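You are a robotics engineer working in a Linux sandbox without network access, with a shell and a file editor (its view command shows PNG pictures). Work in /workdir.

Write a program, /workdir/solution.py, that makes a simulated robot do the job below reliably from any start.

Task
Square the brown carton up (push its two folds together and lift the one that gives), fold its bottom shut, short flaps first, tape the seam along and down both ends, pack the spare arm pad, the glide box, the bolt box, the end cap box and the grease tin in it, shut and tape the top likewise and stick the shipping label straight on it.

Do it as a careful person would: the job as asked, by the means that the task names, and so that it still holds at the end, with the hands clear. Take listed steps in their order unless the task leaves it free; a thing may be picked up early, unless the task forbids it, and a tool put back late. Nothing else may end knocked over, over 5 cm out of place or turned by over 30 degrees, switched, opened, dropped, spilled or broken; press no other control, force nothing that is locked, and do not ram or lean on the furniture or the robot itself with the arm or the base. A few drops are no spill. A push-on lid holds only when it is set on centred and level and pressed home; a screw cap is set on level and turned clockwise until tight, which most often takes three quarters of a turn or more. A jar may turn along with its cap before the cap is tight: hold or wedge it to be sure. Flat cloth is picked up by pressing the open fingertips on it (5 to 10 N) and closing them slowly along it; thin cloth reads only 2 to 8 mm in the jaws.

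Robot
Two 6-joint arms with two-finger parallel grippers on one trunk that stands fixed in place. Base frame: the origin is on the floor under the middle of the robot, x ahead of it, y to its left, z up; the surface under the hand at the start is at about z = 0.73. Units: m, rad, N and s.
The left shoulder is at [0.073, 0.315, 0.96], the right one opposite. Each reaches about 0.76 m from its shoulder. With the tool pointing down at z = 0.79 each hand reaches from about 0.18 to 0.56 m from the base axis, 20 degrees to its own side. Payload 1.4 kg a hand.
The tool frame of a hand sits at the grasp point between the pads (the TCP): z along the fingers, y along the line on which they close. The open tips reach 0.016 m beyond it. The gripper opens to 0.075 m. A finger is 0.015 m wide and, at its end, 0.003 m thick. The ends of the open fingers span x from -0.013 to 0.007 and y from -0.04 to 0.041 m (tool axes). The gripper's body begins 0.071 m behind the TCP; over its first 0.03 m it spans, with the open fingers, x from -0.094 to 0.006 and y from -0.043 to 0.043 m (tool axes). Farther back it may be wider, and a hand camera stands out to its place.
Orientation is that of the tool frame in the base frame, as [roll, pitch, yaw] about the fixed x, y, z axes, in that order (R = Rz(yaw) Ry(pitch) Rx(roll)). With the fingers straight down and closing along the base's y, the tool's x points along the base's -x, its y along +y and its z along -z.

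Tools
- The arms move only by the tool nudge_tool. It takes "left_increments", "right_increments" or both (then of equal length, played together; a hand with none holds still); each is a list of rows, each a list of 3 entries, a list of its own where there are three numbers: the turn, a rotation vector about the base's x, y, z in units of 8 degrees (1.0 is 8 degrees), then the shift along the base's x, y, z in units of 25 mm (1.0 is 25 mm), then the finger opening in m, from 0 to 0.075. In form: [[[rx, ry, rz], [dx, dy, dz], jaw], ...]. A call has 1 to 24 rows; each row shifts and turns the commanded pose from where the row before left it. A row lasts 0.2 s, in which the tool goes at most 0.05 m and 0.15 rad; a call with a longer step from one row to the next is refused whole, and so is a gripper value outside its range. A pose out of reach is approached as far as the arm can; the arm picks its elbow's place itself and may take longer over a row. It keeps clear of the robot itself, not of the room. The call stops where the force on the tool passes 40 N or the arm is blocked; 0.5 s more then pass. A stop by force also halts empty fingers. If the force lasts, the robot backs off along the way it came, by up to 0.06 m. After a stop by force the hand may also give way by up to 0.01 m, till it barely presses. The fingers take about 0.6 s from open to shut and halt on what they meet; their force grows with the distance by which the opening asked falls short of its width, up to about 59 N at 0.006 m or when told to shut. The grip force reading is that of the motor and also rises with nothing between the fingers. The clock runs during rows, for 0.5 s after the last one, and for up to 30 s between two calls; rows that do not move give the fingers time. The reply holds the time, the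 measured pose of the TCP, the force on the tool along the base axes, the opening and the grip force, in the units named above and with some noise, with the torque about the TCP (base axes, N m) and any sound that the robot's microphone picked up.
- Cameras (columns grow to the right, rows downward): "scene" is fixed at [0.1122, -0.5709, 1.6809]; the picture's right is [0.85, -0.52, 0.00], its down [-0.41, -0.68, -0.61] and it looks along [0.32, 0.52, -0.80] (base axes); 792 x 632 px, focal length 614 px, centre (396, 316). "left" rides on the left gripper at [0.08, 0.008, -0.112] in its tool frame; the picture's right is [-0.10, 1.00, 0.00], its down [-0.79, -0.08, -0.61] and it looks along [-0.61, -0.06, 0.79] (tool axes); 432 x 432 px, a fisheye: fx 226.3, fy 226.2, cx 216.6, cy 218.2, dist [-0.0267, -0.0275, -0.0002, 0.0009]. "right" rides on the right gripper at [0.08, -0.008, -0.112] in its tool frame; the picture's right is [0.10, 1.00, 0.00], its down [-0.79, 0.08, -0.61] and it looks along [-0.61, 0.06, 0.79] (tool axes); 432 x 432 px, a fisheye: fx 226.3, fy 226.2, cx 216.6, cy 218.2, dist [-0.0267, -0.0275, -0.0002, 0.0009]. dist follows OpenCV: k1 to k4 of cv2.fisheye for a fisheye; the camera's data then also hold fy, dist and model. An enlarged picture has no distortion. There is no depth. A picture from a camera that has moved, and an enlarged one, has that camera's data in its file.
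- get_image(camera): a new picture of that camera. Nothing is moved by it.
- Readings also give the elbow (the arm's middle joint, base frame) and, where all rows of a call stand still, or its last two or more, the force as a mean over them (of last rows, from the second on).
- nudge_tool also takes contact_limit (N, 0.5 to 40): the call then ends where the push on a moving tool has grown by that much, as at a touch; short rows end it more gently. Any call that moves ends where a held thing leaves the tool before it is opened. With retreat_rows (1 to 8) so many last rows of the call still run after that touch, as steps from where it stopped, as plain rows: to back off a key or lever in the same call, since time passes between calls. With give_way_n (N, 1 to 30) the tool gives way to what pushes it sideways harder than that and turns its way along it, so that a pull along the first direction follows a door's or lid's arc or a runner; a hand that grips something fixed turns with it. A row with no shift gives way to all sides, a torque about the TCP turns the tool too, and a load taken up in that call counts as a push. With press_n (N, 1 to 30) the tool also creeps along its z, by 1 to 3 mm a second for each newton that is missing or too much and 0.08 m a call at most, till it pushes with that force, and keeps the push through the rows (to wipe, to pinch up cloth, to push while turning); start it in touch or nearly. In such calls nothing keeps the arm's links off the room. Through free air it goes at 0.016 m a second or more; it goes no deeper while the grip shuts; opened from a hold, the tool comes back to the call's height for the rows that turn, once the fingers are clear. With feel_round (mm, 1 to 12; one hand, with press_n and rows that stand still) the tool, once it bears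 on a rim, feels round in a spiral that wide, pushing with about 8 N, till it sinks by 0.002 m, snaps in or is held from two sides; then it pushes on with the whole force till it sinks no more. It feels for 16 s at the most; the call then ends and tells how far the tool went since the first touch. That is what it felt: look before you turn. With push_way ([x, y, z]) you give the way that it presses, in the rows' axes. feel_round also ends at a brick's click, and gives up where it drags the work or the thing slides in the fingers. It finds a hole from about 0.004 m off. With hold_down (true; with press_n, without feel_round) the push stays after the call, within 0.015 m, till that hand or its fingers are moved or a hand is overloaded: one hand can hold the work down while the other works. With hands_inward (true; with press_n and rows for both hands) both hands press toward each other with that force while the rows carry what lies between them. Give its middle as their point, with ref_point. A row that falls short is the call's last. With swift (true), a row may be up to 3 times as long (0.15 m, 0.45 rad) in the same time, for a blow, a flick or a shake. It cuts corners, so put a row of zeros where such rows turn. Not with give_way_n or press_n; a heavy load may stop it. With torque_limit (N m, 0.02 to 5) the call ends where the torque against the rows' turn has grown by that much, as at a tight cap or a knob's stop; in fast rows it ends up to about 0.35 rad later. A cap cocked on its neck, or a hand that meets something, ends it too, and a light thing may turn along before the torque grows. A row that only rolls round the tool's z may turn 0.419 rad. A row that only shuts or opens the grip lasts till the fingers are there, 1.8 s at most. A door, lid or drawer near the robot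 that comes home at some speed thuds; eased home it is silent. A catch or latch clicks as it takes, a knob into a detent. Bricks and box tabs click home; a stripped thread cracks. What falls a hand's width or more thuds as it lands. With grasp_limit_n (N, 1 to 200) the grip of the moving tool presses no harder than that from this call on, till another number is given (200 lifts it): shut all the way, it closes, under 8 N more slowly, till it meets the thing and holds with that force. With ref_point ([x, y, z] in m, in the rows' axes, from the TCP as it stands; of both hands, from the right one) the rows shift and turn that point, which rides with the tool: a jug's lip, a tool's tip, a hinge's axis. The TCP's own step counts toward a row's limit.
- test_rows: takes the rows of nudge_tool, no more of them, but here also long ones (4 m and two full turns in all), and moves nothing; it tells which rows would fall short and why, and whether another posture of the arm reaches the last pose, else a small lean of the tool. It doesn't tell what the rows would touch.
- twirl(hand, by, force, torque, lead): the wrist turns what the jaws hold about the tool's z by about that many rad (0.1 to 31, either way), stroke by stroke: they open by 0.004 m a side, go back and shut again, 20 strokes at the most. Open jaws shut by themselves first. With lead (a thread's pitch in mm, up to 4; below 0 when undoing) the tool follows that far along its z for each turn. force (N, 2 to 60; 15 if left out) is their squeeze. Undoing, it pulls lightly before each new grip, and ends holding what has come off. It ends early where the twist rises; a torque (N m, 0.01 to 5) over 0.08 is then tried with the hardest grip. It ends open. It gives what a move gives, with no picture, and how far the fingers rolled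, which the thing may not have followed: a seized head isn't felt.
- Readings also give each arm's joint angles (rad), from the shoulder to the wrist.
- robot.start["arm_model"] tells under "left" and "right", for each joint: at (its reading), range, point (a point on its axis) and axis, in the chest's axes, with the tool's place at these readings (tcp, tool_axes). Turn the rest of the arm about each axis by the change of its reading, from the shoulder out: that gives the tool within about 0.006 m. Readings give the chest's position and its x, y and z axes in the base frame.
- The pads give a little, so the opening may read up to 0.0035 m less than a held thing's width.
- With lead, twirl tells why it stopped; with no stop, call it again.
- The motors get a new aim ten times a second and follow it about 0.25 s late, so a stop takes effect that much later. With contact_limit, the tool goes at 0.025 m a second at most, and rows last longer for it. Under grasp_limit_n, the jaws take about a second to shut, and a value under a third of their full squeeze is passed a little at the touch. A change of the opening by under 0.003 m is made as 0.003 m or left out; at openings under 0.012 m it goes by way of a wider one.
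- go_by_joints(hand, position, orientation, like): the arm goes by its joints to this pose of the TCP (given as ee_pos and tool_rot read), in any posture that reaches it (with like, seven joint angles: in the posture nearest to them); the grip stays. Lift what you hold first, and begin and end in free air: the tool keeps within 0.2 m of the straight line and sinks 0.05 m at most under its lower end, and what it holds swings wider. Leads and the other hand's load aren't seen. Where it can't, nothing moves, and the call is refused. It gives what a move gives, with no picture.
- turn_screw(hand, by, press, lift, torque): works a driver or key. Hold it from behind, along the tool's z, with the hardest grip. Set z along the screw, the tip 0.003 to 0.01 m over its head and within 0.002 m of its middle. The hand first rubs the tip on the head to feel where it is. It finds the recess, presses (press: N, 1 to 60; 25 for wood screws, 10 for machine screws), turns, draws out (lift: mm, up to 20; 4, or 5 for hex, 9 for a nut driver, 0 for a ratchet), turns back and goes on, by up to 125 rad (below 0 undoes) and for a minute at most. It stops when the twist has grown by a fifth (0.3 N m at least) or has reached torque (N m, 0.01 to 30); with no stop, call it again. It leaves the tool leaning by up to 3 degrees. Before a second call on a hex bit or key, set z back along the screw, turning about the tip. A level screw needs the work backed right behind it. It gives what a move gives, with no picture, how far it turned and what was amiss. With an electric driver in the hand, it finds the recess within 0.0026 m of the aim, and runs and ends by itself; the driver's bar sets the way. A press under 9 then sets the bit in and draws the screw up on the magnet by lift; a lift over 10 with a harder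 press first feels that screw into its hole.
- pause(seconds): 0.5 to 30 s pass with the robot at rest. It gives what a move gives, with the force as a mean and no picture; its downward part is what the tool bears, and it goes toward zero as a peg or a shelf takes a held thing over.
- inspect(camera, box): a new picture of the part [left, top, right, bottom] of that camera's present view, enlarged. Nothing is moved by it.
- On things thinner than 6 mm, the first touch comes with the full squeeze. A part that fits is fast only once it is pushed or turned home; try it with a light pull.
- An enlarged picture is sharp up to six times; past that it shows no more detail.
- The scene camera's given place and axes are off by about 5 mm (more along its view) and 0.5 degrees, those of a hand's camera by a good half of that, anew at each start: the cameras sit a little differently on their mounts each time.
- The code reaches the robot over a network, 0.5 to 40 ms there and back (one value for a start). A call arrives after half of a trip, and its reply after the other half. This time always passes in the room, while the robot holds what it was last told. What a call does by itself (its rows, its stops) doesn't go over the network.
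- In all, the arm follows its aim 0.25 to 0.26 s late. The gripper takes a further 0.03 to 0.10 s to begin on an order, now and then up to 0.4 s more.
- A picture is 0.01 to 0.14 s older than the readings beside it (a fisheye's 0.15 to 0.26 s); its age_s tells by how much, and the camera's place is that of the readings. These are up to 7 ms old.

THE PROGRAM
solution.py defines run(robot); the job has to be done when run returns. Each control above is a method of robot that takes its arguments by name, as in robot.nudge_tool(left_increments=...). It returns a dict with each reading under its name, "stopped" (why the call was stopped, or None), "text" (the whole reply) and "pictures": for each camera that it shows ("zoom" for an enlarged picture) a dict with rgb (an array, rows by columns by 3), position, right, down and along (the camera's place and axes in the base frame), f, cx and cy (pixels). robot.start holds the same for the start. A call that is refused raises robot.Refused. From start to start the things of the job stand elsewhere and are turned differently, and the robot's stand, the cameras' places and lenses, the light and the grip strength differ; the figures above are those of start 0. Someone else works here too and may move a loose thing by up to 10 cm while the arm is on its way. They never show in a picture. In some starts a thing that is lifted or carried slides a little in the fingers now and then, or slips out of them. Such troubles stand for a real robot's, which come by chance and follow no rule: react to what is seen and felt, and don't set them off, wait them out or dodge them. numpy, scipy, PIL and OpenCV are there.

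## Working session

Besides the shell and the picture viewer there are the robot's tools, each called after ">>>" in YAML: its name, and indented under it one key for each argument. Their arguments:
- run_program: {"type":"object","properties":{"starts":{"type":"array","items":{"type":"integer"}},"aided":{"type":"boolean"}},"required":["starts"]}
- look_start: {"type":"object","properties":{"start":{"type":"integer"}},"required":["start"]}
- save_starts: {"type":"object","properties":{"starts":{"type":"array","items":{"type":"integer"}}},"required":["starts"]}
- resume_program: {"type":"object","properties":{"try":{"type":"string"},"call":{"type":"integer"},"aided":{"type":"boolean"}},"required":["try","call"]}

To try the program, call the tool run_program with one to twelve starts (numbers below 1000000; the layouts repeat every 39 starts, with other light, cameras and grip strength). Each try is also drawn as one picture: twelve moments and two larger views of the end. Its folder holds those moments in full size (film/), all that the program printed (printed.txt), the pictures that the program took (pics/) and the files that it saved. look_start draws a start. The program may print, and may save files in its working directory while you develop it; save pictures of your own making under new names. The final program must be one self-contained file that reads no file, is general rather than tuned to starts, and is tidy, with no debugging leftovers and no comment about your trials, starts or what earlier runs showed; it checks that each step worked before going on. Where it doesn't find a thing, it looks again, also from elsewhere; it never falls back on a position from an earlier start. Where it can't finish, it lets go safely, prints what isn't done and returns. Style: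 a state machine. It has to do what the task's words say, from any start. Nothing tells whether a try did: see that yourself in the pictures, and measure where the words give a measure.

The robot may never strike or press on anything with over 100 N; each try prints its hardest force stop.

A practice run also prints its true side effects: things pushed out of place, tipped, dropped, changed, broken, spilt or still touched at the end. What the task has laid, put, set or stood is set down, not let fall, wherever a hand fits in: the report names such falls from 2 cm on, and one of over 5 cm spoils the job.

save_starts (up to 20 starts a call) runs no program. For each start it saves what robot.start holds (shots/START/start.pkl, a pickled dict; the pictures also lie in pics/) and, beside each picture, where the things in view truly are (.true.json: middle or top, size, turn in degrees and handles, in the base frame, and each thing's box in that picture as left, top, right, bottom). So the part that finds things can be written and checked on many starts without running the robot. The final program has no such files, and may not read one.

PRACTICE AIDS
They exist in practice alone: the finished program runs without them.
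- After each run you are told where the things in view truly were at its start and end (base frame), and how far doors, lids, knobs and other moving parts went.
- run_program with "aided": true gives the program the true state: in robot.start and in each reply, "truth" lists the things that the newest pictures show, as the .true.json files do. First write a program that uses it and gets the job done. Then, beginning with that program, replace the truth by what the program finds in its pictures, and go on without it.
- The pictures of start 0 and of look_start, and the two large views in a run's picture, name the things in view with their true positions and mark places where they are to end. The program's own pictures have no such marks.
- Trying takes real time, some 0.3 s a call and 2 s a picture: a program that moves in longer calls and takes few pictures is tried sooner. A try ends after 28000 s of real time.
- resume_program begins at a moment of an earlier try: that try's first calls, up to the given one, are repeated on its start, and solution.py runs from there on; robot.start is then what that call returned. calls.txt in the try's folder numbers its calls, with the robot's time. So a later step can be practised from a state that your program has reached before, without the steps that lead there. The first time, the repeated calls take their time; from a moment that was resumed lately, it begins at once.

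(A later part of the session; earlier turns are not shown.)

View /workdir/view/m.png

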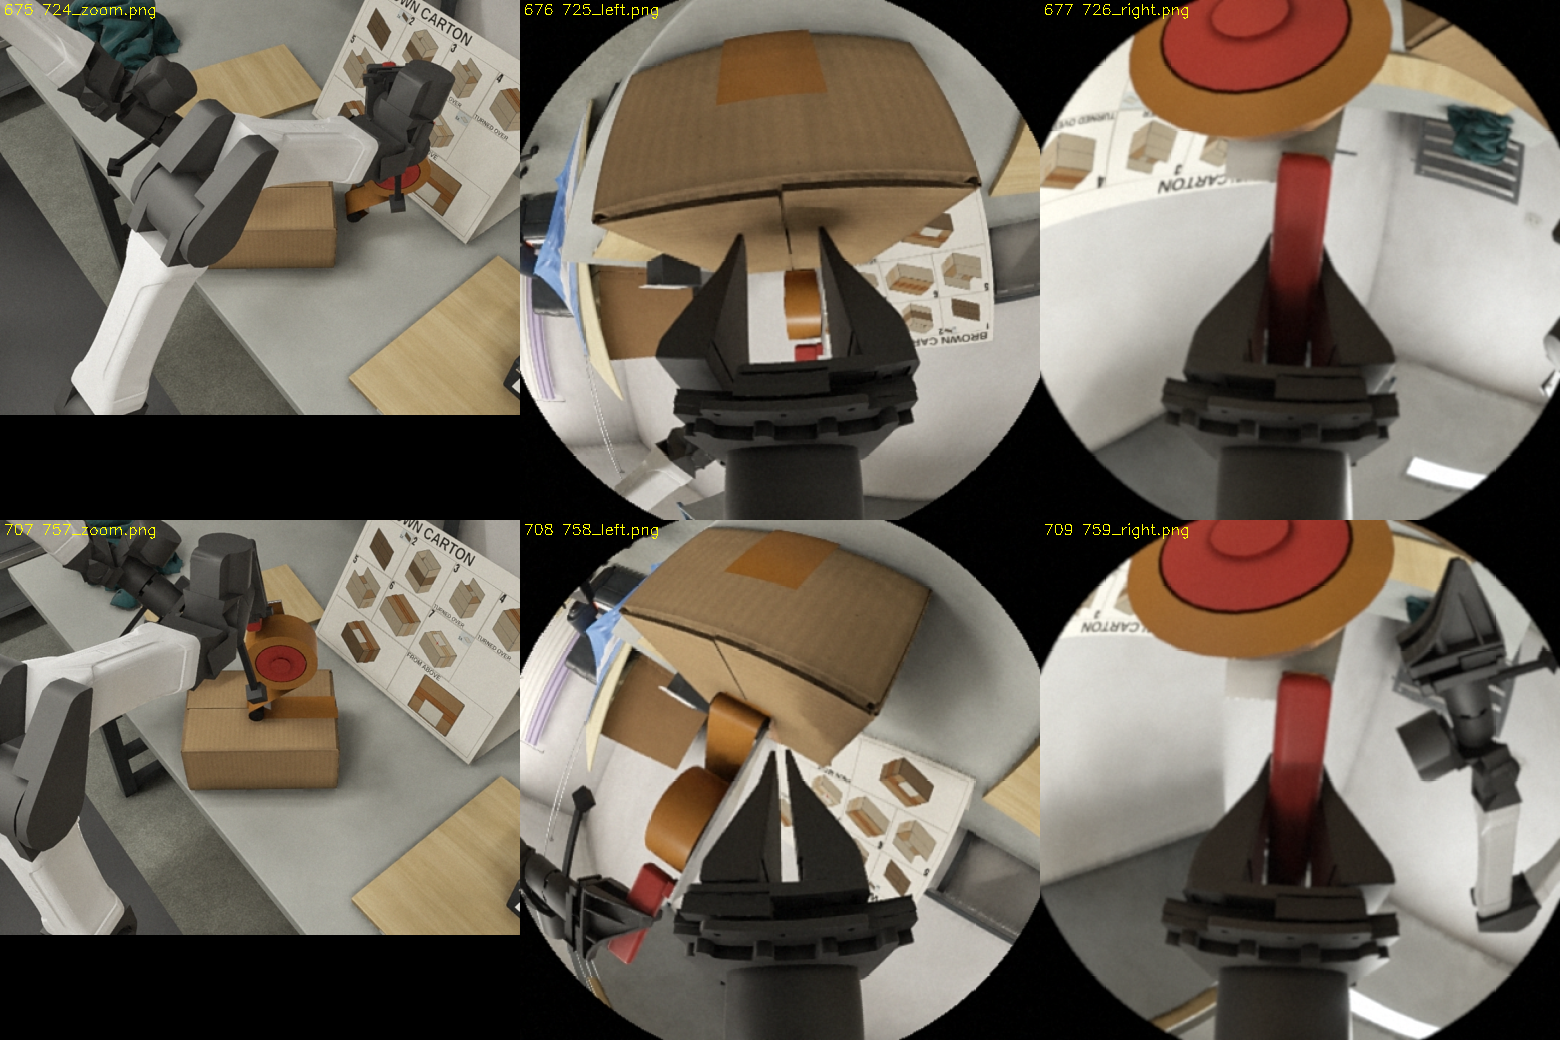

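```bash
cd /workdir; sed -n 384,396p runs/086_start55/log.txt | cut -c1-160; grep -n "snap" runs/086_start55/log.txt | grep roll | cut -c1-150; dev/pc 086_start55 520 3 742 743 744 745 746 747 748 749 750
```

```text
739    ! nudge_tool {'heard': 'snap'}
740    TROUBLE tape the tape didn't stick all the way T[0.462 -0.042 0.782] a[0.00 0.00 1.00] b-127 tilt -0 open 88.6 bot 90/90/90/90 top 90/92/90/94 F [0 0 1] 
740 == recover t=1008
748 carton met [0.76] at 0.463 -0.040 53 open 92 flaps 92/90/91/90 err [0.9 1.8 0.7] -0.9 tilt -0 open 88.6 bot 90/90/90/90 top 90/92/90/94
748 == lay_gun t=1019
751 held met [0.41 0.42 0.33 0.12 0.14] moved [-1. 0.9 -4.9] turned [ 0. -3.1 0.3] gun at 0.439 -0.517 0.816 40 err -0.4 -4.3 4.6 mm 0.5 deg
755    set r dp [2 2 7] F [ 0.3 0.4 -3.6] jaw 21.9
759 find met [0.48] gun at 0.436 -0.518 0.774 41 err -1.6 -3.5 2.9 mm -0.1 deg
761 carton met [0.71] at 0.463 -0.041 53 open 92 flaps 92/90/91/90 err [0.6 0.5 0.7] -0.4 tilt -0 open 88.6 bot 90/90/90/90 top 90/92/90/94
761 == tape t=1035
765 find met [0.58] gun at 0.437 -0.516 0.774 42 err -0.2 -2.1 2.9 mm 0.0 deg
770 find met [0.49] gun at 0.436 -0.519 0.774 41 err -1.1 -4.6 3.4 mm -0.2 deg
771    down r dp [ 0 2 -3] F [-1.2 0.2 1.7] jaw 74.8
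151:304   roll to [130 0] off [ 3 -6 2] steer [-1 0 -8] F [-0.4 -4.4 -1. ] extra 0.00 heard snap
313:682   roll to [-136 3] off [ 3 -2 2] steer [2 0 6] F [ 1.3 5.8 -1.8] extra 0.00 heard rip, snap, rip
380:734   roll to [130 0] off [ -1 -14 0] steer [ 7 0 11] F [-2.6 -5.6 3. ] extra 3.00 heard snap, rip
405:792   roll to [-136 3] off [ 6 -1 4] steer [1 0 5] F [-0.1 5.8 -0.7] extra 0.00 heard snap, rip
470:843   roll to [130 8] off [ 0 -10 -1] steer [ 7 0 12] F [-2.3 -6. 3.2] extra 3.00 heard snap, rip
474:846   roll to [130 0] off [ 5 -9 6] steer [4 0 9] F [-4.6 -1.2 4.3] extra 0.00 heard snap
495:903   roll to [-136 3] off [6 0 4] steer [1 0 5] F [-0.1 5.7 -0.2] extra 0.00 heard rip, snap, rip
560:955   roll to [130 0] off [ -1 -12 1] steer [ 4 0 10] F [-2.8 -5.2 3.7] extra 3.00 heard snap, rip
583:1012   roll to [-136 3] off [ 2 -5 -4] steer [0 0 0] F [ 0.5 3.2 -1.5] extra 0.00 heard rip, snap, rip
586:1014   roll to [-136 12] off [4 0 2] steer [-2 0 4] F [-0.4 5.7 -0.5] extra -0.01 heard snap, rip
648:1064   roll to [130 8] off [ -2 -12 -1] steer [ 6 0 11] F [-2.4 -5.5 3.6] extra 3.00 heard snap, rip
652:1067   roll to [130 0] off [ 5 -11 6] steer [6 0 8] F [-4.4 -1.1 4.4] extra 0.00 heard snap
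674:1124   roll to [-136 3] off [ 5 -1 1] steer [2 0 4] F [ 0.1 5.8 -0.7] extra 0.00 heard snap, rip
739:1176   roll to [130 0] off [ 0 -12 0] steer [ 7 0 12] F [-3.2 -5.2 3.9] extra 3.00 heard snap, rip
```

View /workdir/view/m.png

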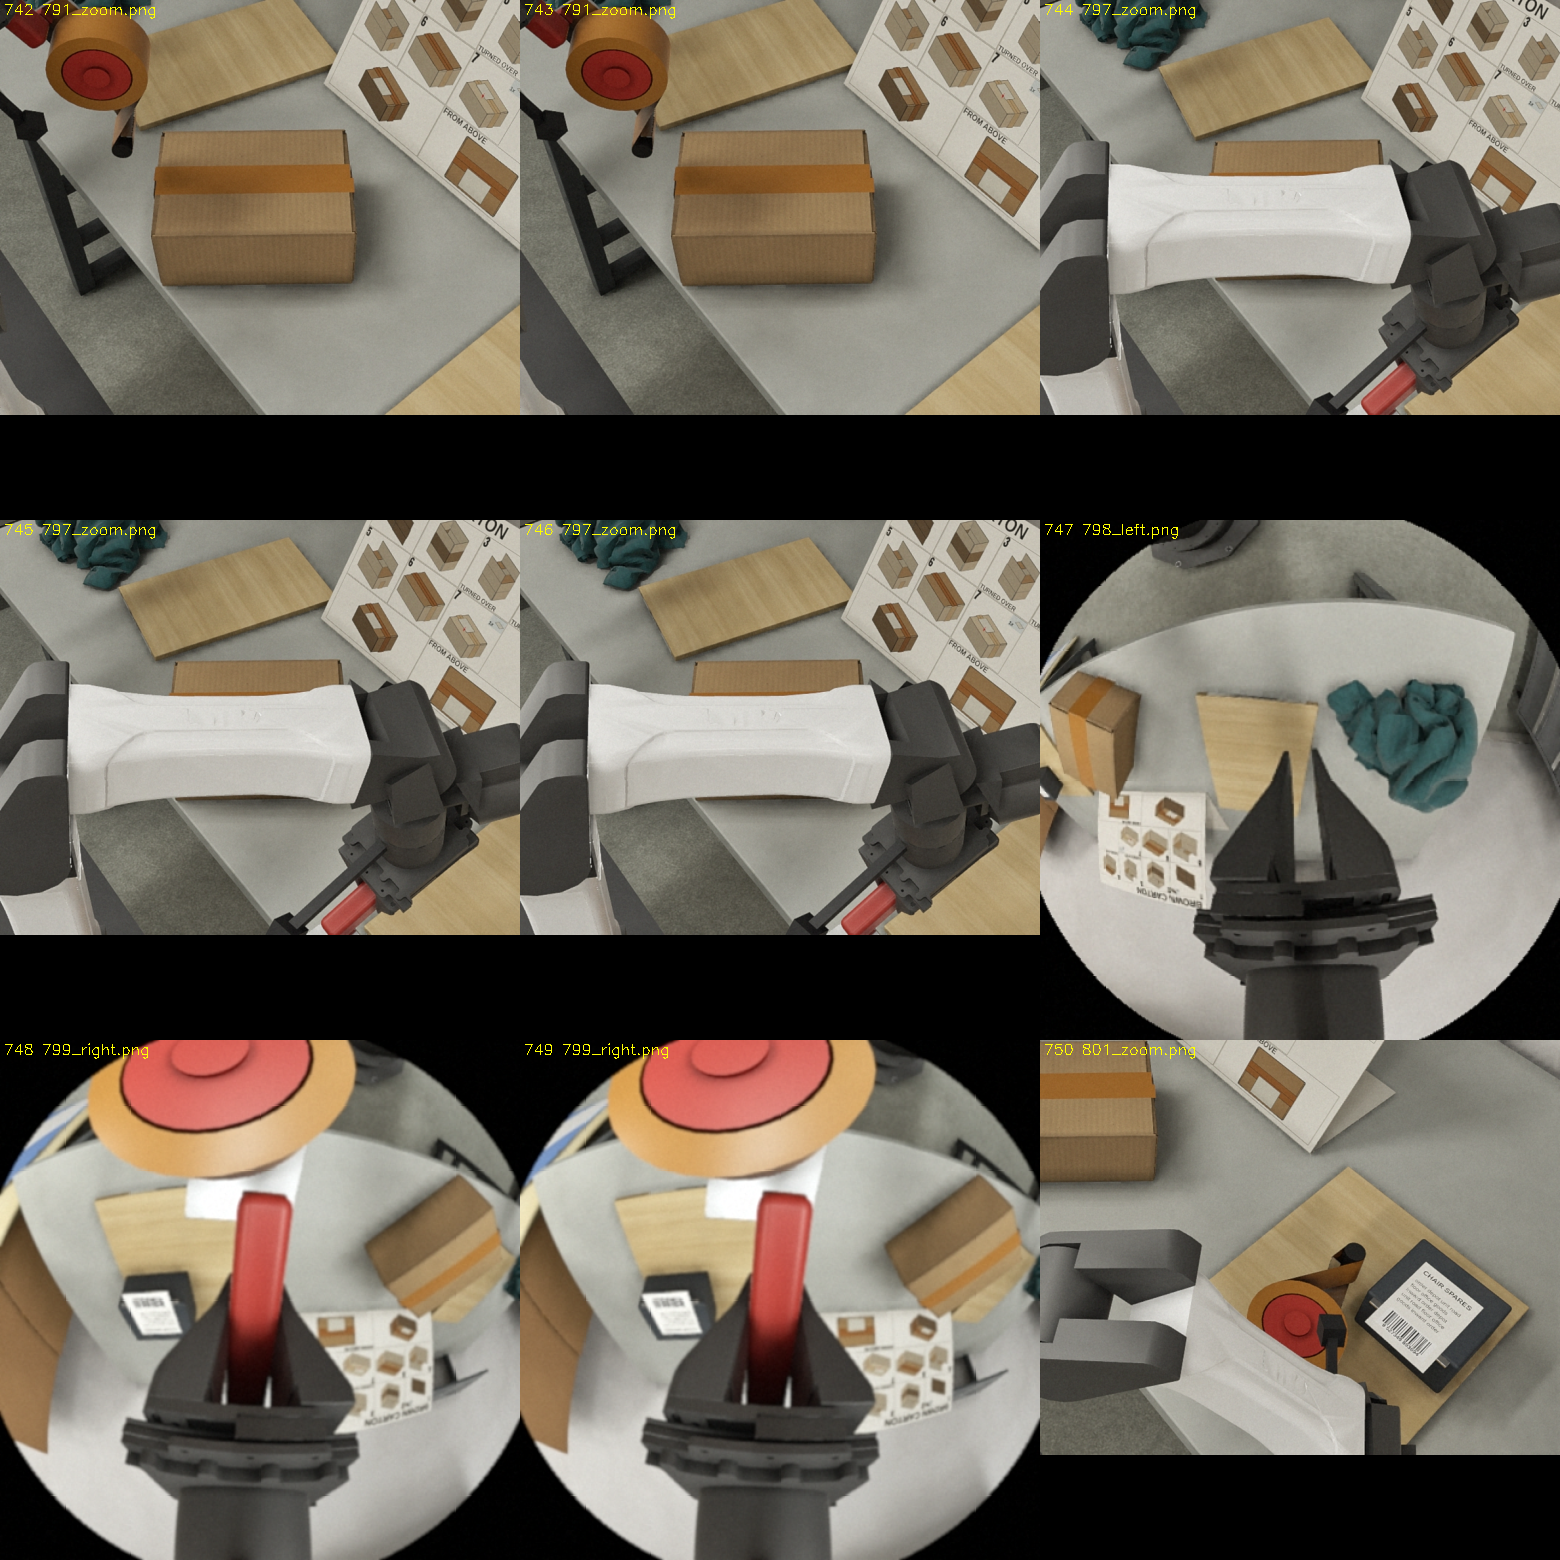

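```bash
cd /workdir; for r in 51 7 55 4; do echo "#### $r"; dev/g 086_start$r '== label' 190 | head -22; done
```

```text
#### 51
814 == label t=1094
817 find met [0.67] label at 0.485 -0.541 0.818 6 err -1.9 0.5 1.0 mm -0.1 deg
824    pinch r dp [ 8 -5 17] F [ 0.4 -0.4 -1.3] jaw 0.4
828 left on the feeder met 0.01
831 carton met [0.48] at 0.478 -0.057 92 open 91 flaps 92/90/93/90 err [0.2 3.9 0.7] -0.4 tilt -0 open 88.9 bot 90/90/90/90 top 90/92/90/94
835    over T[0.478 -0.061 0.782] b-88 tilt -0 open 88.9 bot 90/90/90/90 top 90/91/90/94 F [ 1 -1 -6] [0 0 0]
837    down T[0.478 -0.061 0.782] b-88 tilt -0 open 88.9 bot 90/90/90/90 top 90/91/90/94 F [ 1 -1 -6] [ 2 0 -1]
839 == press_label t=1130
842 find met [0.10 0.20] label at 0.504 -0.092 0.838 86 err 14.5 31.8 -34.1 mm -12.1 deg
843    TROUBLE press_label can't make out the label T[0.478 -0.062 0.782] b-88 tilt 0 open 88.9 bot 90/90/90/90 top 90/91/90/94 F [ 1 -1 -6] [ 0 1 -2]
843 == recover t=1134
856 find met [0.06 0.17] label at 0.701 -0.172 0.838 54 err 250.5 -92.9 -108.8 mm -37.4 deg
857    TROUBLE recover can't make out the label T[0.478 -0.062 0.782] b-88 tilt -0 open 88.9 bot 90/90/90/90 top 90/91/90/94 F [0 0 1] [ 0 -1 1]
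857 == recover t=1150
870 find met [0.05 0.20] label at 0.700 -0.172 0.838 54 err 251.6 -91.0 -108.1 mm -36.8 deg
871    TROUBLE recover can't make out the label T[0.478 -0.062 0.782] b-88 tilt -0 open 88.9 bot 90/90/90/90 top 90/91/90/94 F [0 0 3] [ 0 -1 2]
871 == recover t=1168
884 find met [0.05 0.19] label at 0.699 -0.169 0.838 51 err 249.7 -89.6 -111.1 mm -39.9 deg
885    TROUBLE recover can't make out the label T[0.478 -0.062 0.782] b-88 tilt -0 open 88.9 bot 90/90/90/90 top 90/91/90/94 F [0 0 2] [ 0 -1 1]
885 == recover t=1185
898 find met [0.06 0.20] label at 0.700 -0.172 0.838 56 err 250.0 -90.3 -108.0 mm -35.5 deg
899    TROUBLE recover can't make out the label T[0.478 -0.062 0.782] b-88 tilt -0 open 88.9 bot 90/90/90/90 top 90/91/90/94 F [0 0 2] [0 0 1]
#### 7
829 == label t=1122
832 find met [0.91] label at 0.423 -0.551 0.822 1 err -3.4 -2.3 5.2 mm 0.0 deg
839    pinch r dp [ 7 -6 13] F [-2.2 1.6 -0. ] jaw 0.2
843 left on the feeder met 0.00
846 carton met [0.55] at 0.481 -0.059 95 open 91 flaps 92/90/90/90 err [-1.3 1.3 0.7] -0.3 tilt 0 open 88.6 bot 90/90/90/90 top 90/91/90/94
850    over T[0.482 -0.060 0.782] b-85 tilt 0 open 88.6 bot 90/90/90/90 top 90/91/90/94 F [ 1 0 -5] [0 0 0]
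852    down T[0.482 -0.060 0.782] b-85 tilt 0 open 88.6 bot 90/90/90/90 top 90/91/90/94 F [ 1 0 -5] [ 1 0 -1]
854 == press_label t=1158
857 find met [0.12 0.30] label at 0.505 -0.095 0.838 -85 err 7.8 25.4 -34.0 mm -7.6 deg
870 carton met [0.67] at 0.481 -0.059 96 open 91 flaps 92/90/90/90 err [-0.7 1.5 0.6] 0.2 tilt 0 open 88.6 bot 90/90/90/90 top 90/91/90/94
870 == None t=1184 rss 300
#### 55
1246 == label t=1609
1249 find met [0.69] label at 0.589 -0.556 0.818 2 err -1.5 -1.4 0.9 mm -0.1 deg
1256    pinch r dp [3 0 7] F [ 0.9 -0.7 -1.3] jaw 0.3
1260 left on the feeder met 0.01
1263 carton met [0.66] at 0.480 -0.057 94 open 92 flaps 92/90/92/90 err [-0. 0.3 0.8] -0.4 tilt -0 open 88.5 bot 90/90/90/90 top 90/91/90/94
1267    over T[0.480 -0.057 0.782] b-85 tilt -0 open 88.5 bot 90/90/90/90 top 90/91/90/94 F [ 1 -1 -4] [-3 0 1]
1269    down T[0.480 -0.057 0.782] b-85 tilt -0 open 88.5 bot 90/90/90/90 top 90/91/90/94 F [ 1 -1 -4] [-1 0 0]
1271 == press_label t=1647
1274 find met [0.60] label at 0.465 -0.108 0.837 3 err -0.8 -1.3 2.4 mm -0.8 deg
1287 carton met [0.72] at 0.478 -0.057 94 open 92 flaps 92/90/92/90 err [-0.3 0.9 0.7] -0.1 tilt 0 open 88.5 bot 90/90/90/90 top 90/91/90/94
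1287 == None t=1670 rss 299
#### 4
731 == label t=1002
734 find met [0.78] label at 0.542 -0.511 0.817 5 err -0.0 0.5 0.4 mm 0.3 deg
741    pinch r dp [ 3 -2 8] F [-1.9 0.7 0.5] jaw 0.4
745 left on the feeder met 0.05
748 carton met [0.48] at 0.477 -0.050 93 open 92 flaps 92/90/91/90 err [-0.1 3.1 0.7] -0.4 tilt -0 open 88.6 bot 90/90/90/90 top 90/91/90/94
752    over T[0.477 -0.053 0.782] b-87 tilt -0 open 88.6 bot 90/90/90/90 top 90/91/90/94 F [ 1 -1 -4] [0 0 0]
754    down T[0.477 -0.053 0.782] b-87 tilt -0 open 88.6 bot 90/90/90/90 top 90/90/90/94 F [ 1 -1 -4] [1 0 0]
756 == press_label t=1041
759 find met [0.62] label at 0.480 -0.097 0.838 2 err -1.1 -0.3 3.0 mm -0.2 deg
772 carton met [0.64] at 0.477 -0.050 93 open 92 flaps 92/90/91/90 err [-0.3 2.4 0.8] -0.2 tilt 0 open 88.6 bot 90/90/90/90 top 90/90/90/94
772 == None t=1064 rss 297
```

```bash
cd /workdir; cat src/shapes.py | sed -n 1,117p | grep -n -i "label\|feeder" ; cat src/vision.py | sed -n 1,262p | grep -n "^def \|^class \|    def "
```

```text
54:    'feeder': [box(shift(0, 0, 0.037), (0.106, 0.119, 0.074), BLACK)],
55:    'label': [box(np.eye(4), (0.114, 0.076, 0.001), WHITE)],
61:GUN_HEIGHT, LABEL_ON_FEEDER = 0.029, shift(-0.031, 0, 0.075)
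14:def cast(parts, origin, rays):
33:def edge_points(part, spacing):
49:class View:
52:    def __init__(self, picture, pose=None):
67:    def bent(self, angle):
71:    def project(self, points, pose=None):
80:    def rays(self, pixels, pose=None):
89:    def hide(self, points):
95:    def hide_balls(self, balls, margin):
101:    def sample(self, pixels, layer=None):
110:    def table_grey(self):
121:    def share(self, colour):
129:def likeness(tints, colour):
136:def linear(tints):
141:class Outline:
144:    def __init__(self, origin, focal, parts, others, spacing):
161:    def keep(self, chosen):
165:    def points(self, parts):
169:    def lay_on(self, view, pose, parts):
178:def match(view, pixels, normals, sides, spread):
197:def nudged(pose, x):
202:def fit(build, x, sigma, views, others=(), spreads=(6, 4, 3, 2, 1.5, 1.3), spacing=0.01, likely=None):
228:def colour_scores(parts, centre, views, moves, blur):
230:    def after(some, points):
252:def search(parts, centre, views, reach, swing):
```

```bash
cd /workdir; dev/pc 086_start51 520 3 816 817 827 828 835 837 841 842 843
```

```text
(no output)
```

View /workdir/view/m.png

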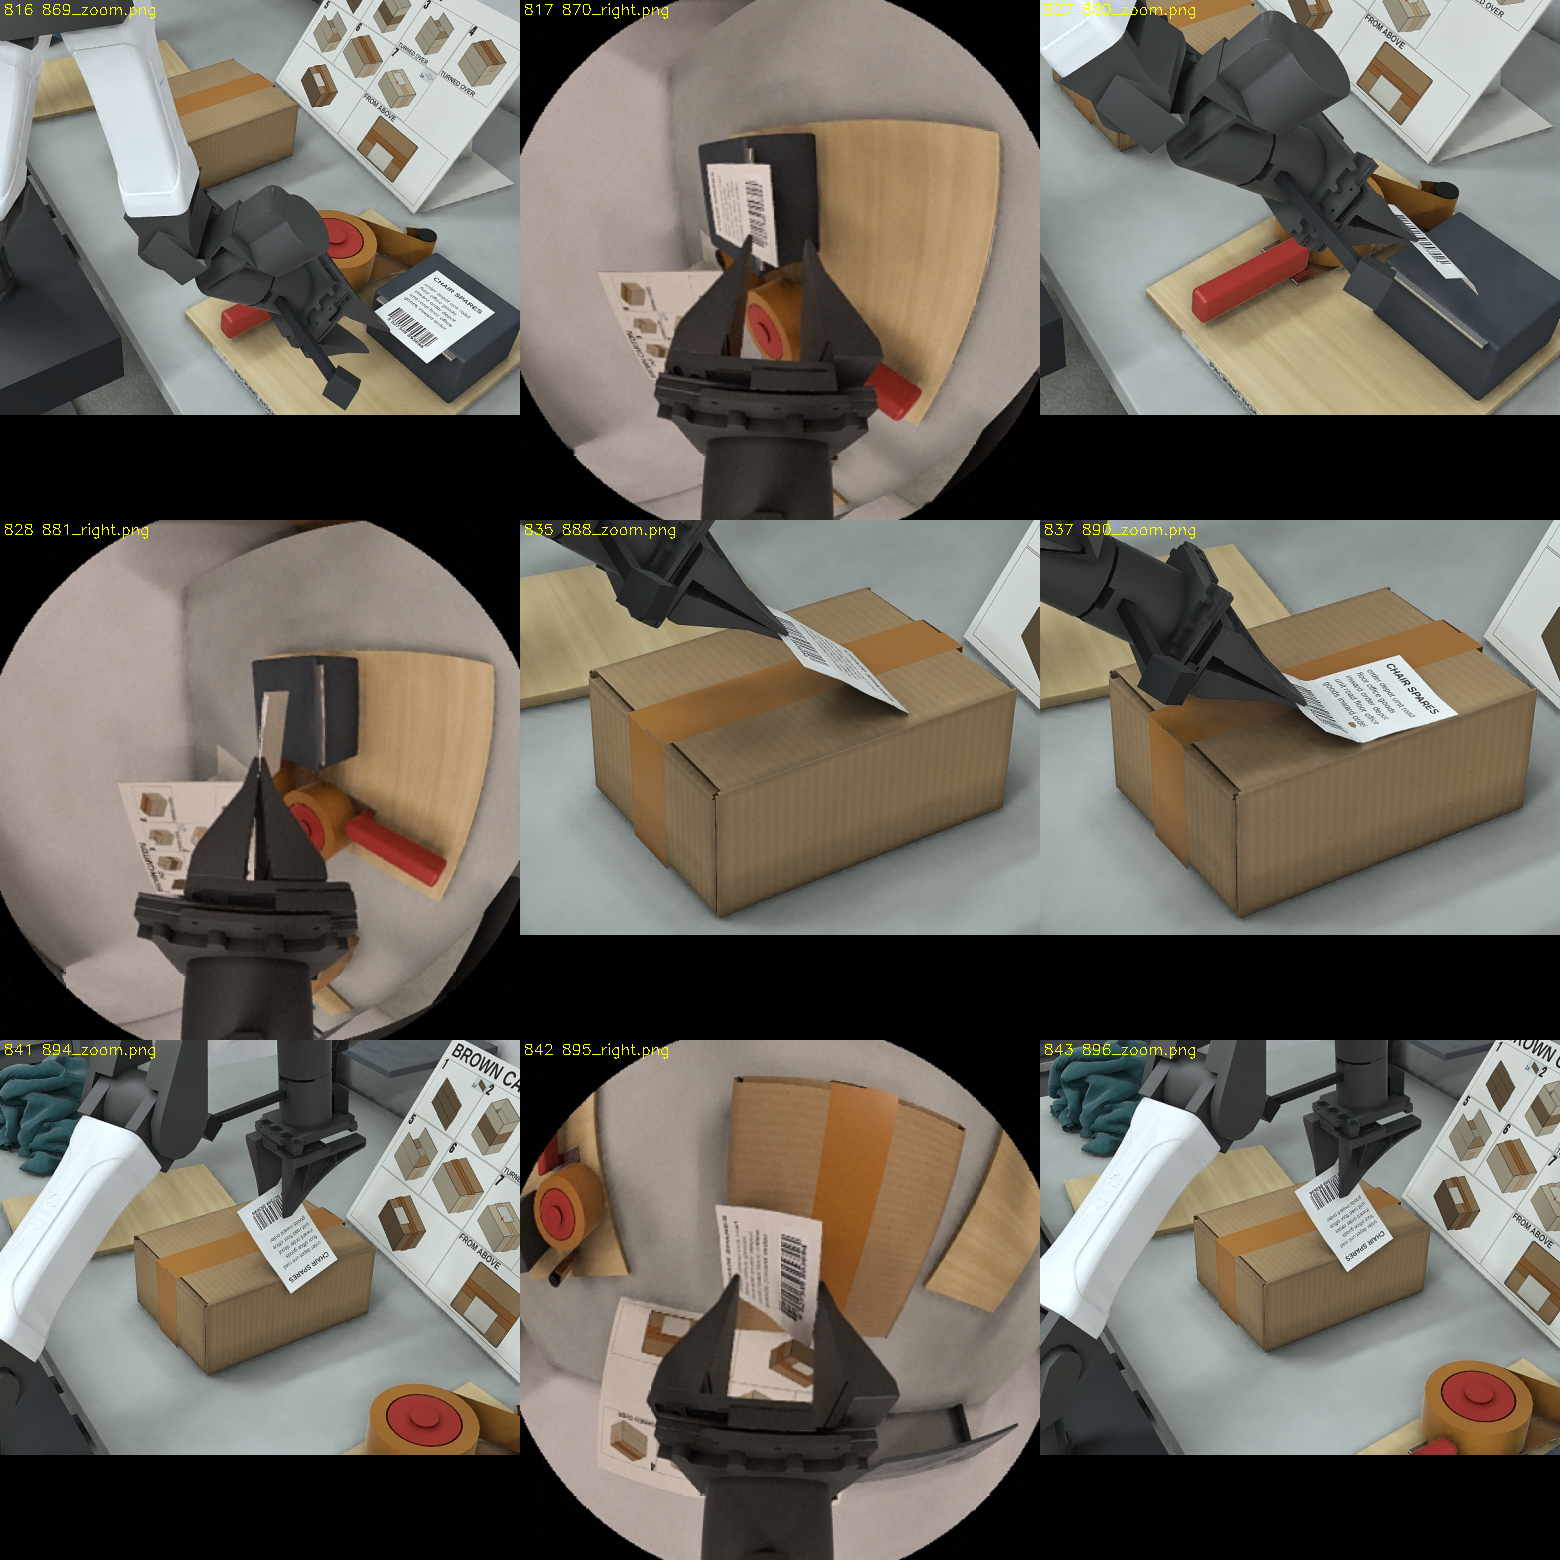

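```bash
cd /workdir; grep -h "pinch r" runs/0[78]*/log.txt /dev/null | cut -c1-100 | tail -40
```

```text
815    pinch r dp [ 5 -3 9] F [ 1.1 -0.7 -2.3] jaw 0.5
149    pinch r dp [ 0 1 -2] F [-2.4 -0.8 2. ] jaw 3.0
1180    pinch r dp [7 0 7] F [-5. 1.4 1.3] jaw 0.4
160    pinch r dp [ 3 -1 2] F [-3.3 -0.1 1.6] jaw 3.2
197    pinch r dp [ 0 -1 -1] F [-1.1 -0. 0.9] jaw 3.0
146    pinch r dp [-2 2 -2] F [ 0.7 -0.4 0.3] jaw 2.9
143    pinch r dp [-1 0 -2] F [-0.4 -0.1 0.5] jaw 3.0
161    pinch r dp [3 3 3] F [-0.4 -0.4 -0.2] jaw 3.0
145    pinch r dp [-2 0 -5] F [-1.2 -0.6 1.4] jaw 3.1
147    pinch r dp [ 0 1 -1] F [-0.3 -0.1 0.5] jaw 3.1
733    pinch r dp [ 2 -1 6] F [ 0.7 -0.4 -2.2] jaw 0.3
147    pinch r dp [2 0 1] F [ 0.1 0.3 -0.3] jaw 3.0
149    pinch r dp [1 0 0] F [-1.3 -0.3 1.2] jaw 3.0
144    pinch r dp [-2 0 -2] F [ 2.6 0.4 -1.7] jaw 3.2
760    pinch r dp [ 5 -1 9] F [ 0.2 -0.1 -1.3] jaw 0.3
148    pinch r dp [-1 2 -1] F [-1.1 -0.5 1.4] jaw 2.9
226    pinch r dp [ 0 2 -2] F [-2.1 -0.6 2.3] jaw 3.0
216    pinch r dp [ 1 -1 1] F [-0.6 0.1 0.6] jaw 3.1
145    pinch r dp [-1 0 -3] F [-0.6 -0.2 1. ] jaw 3.0
745    pinch r dp [ 3 -2 8] F [ 0.7 -0.2 -1.1] jaw 0.0
148    pinch r dp [-1 -1 -3] F [-2.7 -0.5 2.2] jaw 3.1
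184    pinch r dp [4 1 2] F [-4.5 -0.7 2.3] jaw 3.2
162    pinch r dp [ 0 0 -2] F [-1.9 -0.2 1.4] jaw 3.1
768    pinch r dp [ 3 -1 6] F [ 0.5 -0.3 -0.7] jaw 0.4
195    pinch r dp [ 0 -1 -1] F [-0.3 0.2 0.7] jaw 2.9
150    pinch r dp [2 1 1] F [-3.5 -0.7 2.6] jaw 2.9
743    pinch r dp [ 3 -2 7] F [-2.4 1.1 0.1] jaw 0.4
151    pinch r dp [2 0 1] F [-2.4 -0.2 1.6] jaw 3.2
741    pinch r dp [ 3 -2 8] F [-1.9 0.7 0.5] jaw 0.4
150    pinch r dp [0 1 0] F [-0.1 -0.2 0.2] jaw 3.1
768    pinch r dp [3 0 6] F [ 2. -1.2 -1.7] jaw 0.3
152    pinch r dp [2 1 2] F [-2. -0.1 1.2] jaw 3.0
199    pinch r dp [-1 2 -1] F [ 2. -0. -1.3] jaw 3.0
824    pinch r dp [ 8 -5 17] F [ 0.4 -0.4 -1.3] jaw 0.4
150    pinch r dp [4 1 3] F [-0.8 0.1 -0. ] jaw 3.0
1256    pinch r dp [3 0 7] F [ 0.9 -0.7 -1.3] jaw 0.3
148    pinch r dp [ 0 -1 -2] F [-1. -0.1 1. ] jaw 3.0
839    pinch r dp [ 7 -6 13] F [-2.2 1.6 -0. ] jaw 0.2
150    pinch r dp [0 1 2] F [ 1.5 0.1 -0.8] jaw 2.9
804    pinch r dp [ 3 -1 7] F [-1.6 1. -0.4] jaw 0.6
```

```bash
cd /workdir; dev/pc 086_start7 400 4 831 843 850 852 856 857 868 870; cp view/m.png view/a.png; dev/pc 086_start4 400 4 733 745 752 754 758 759 770 772; python3 -c "
import cv2,numpy as np
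a=cv2.imread('view/a.png');b=cv2.imread('view/m.png');cv2.imwrite('view/m.png',np.vstack([a,b]))"
```

```text
(no output)
```

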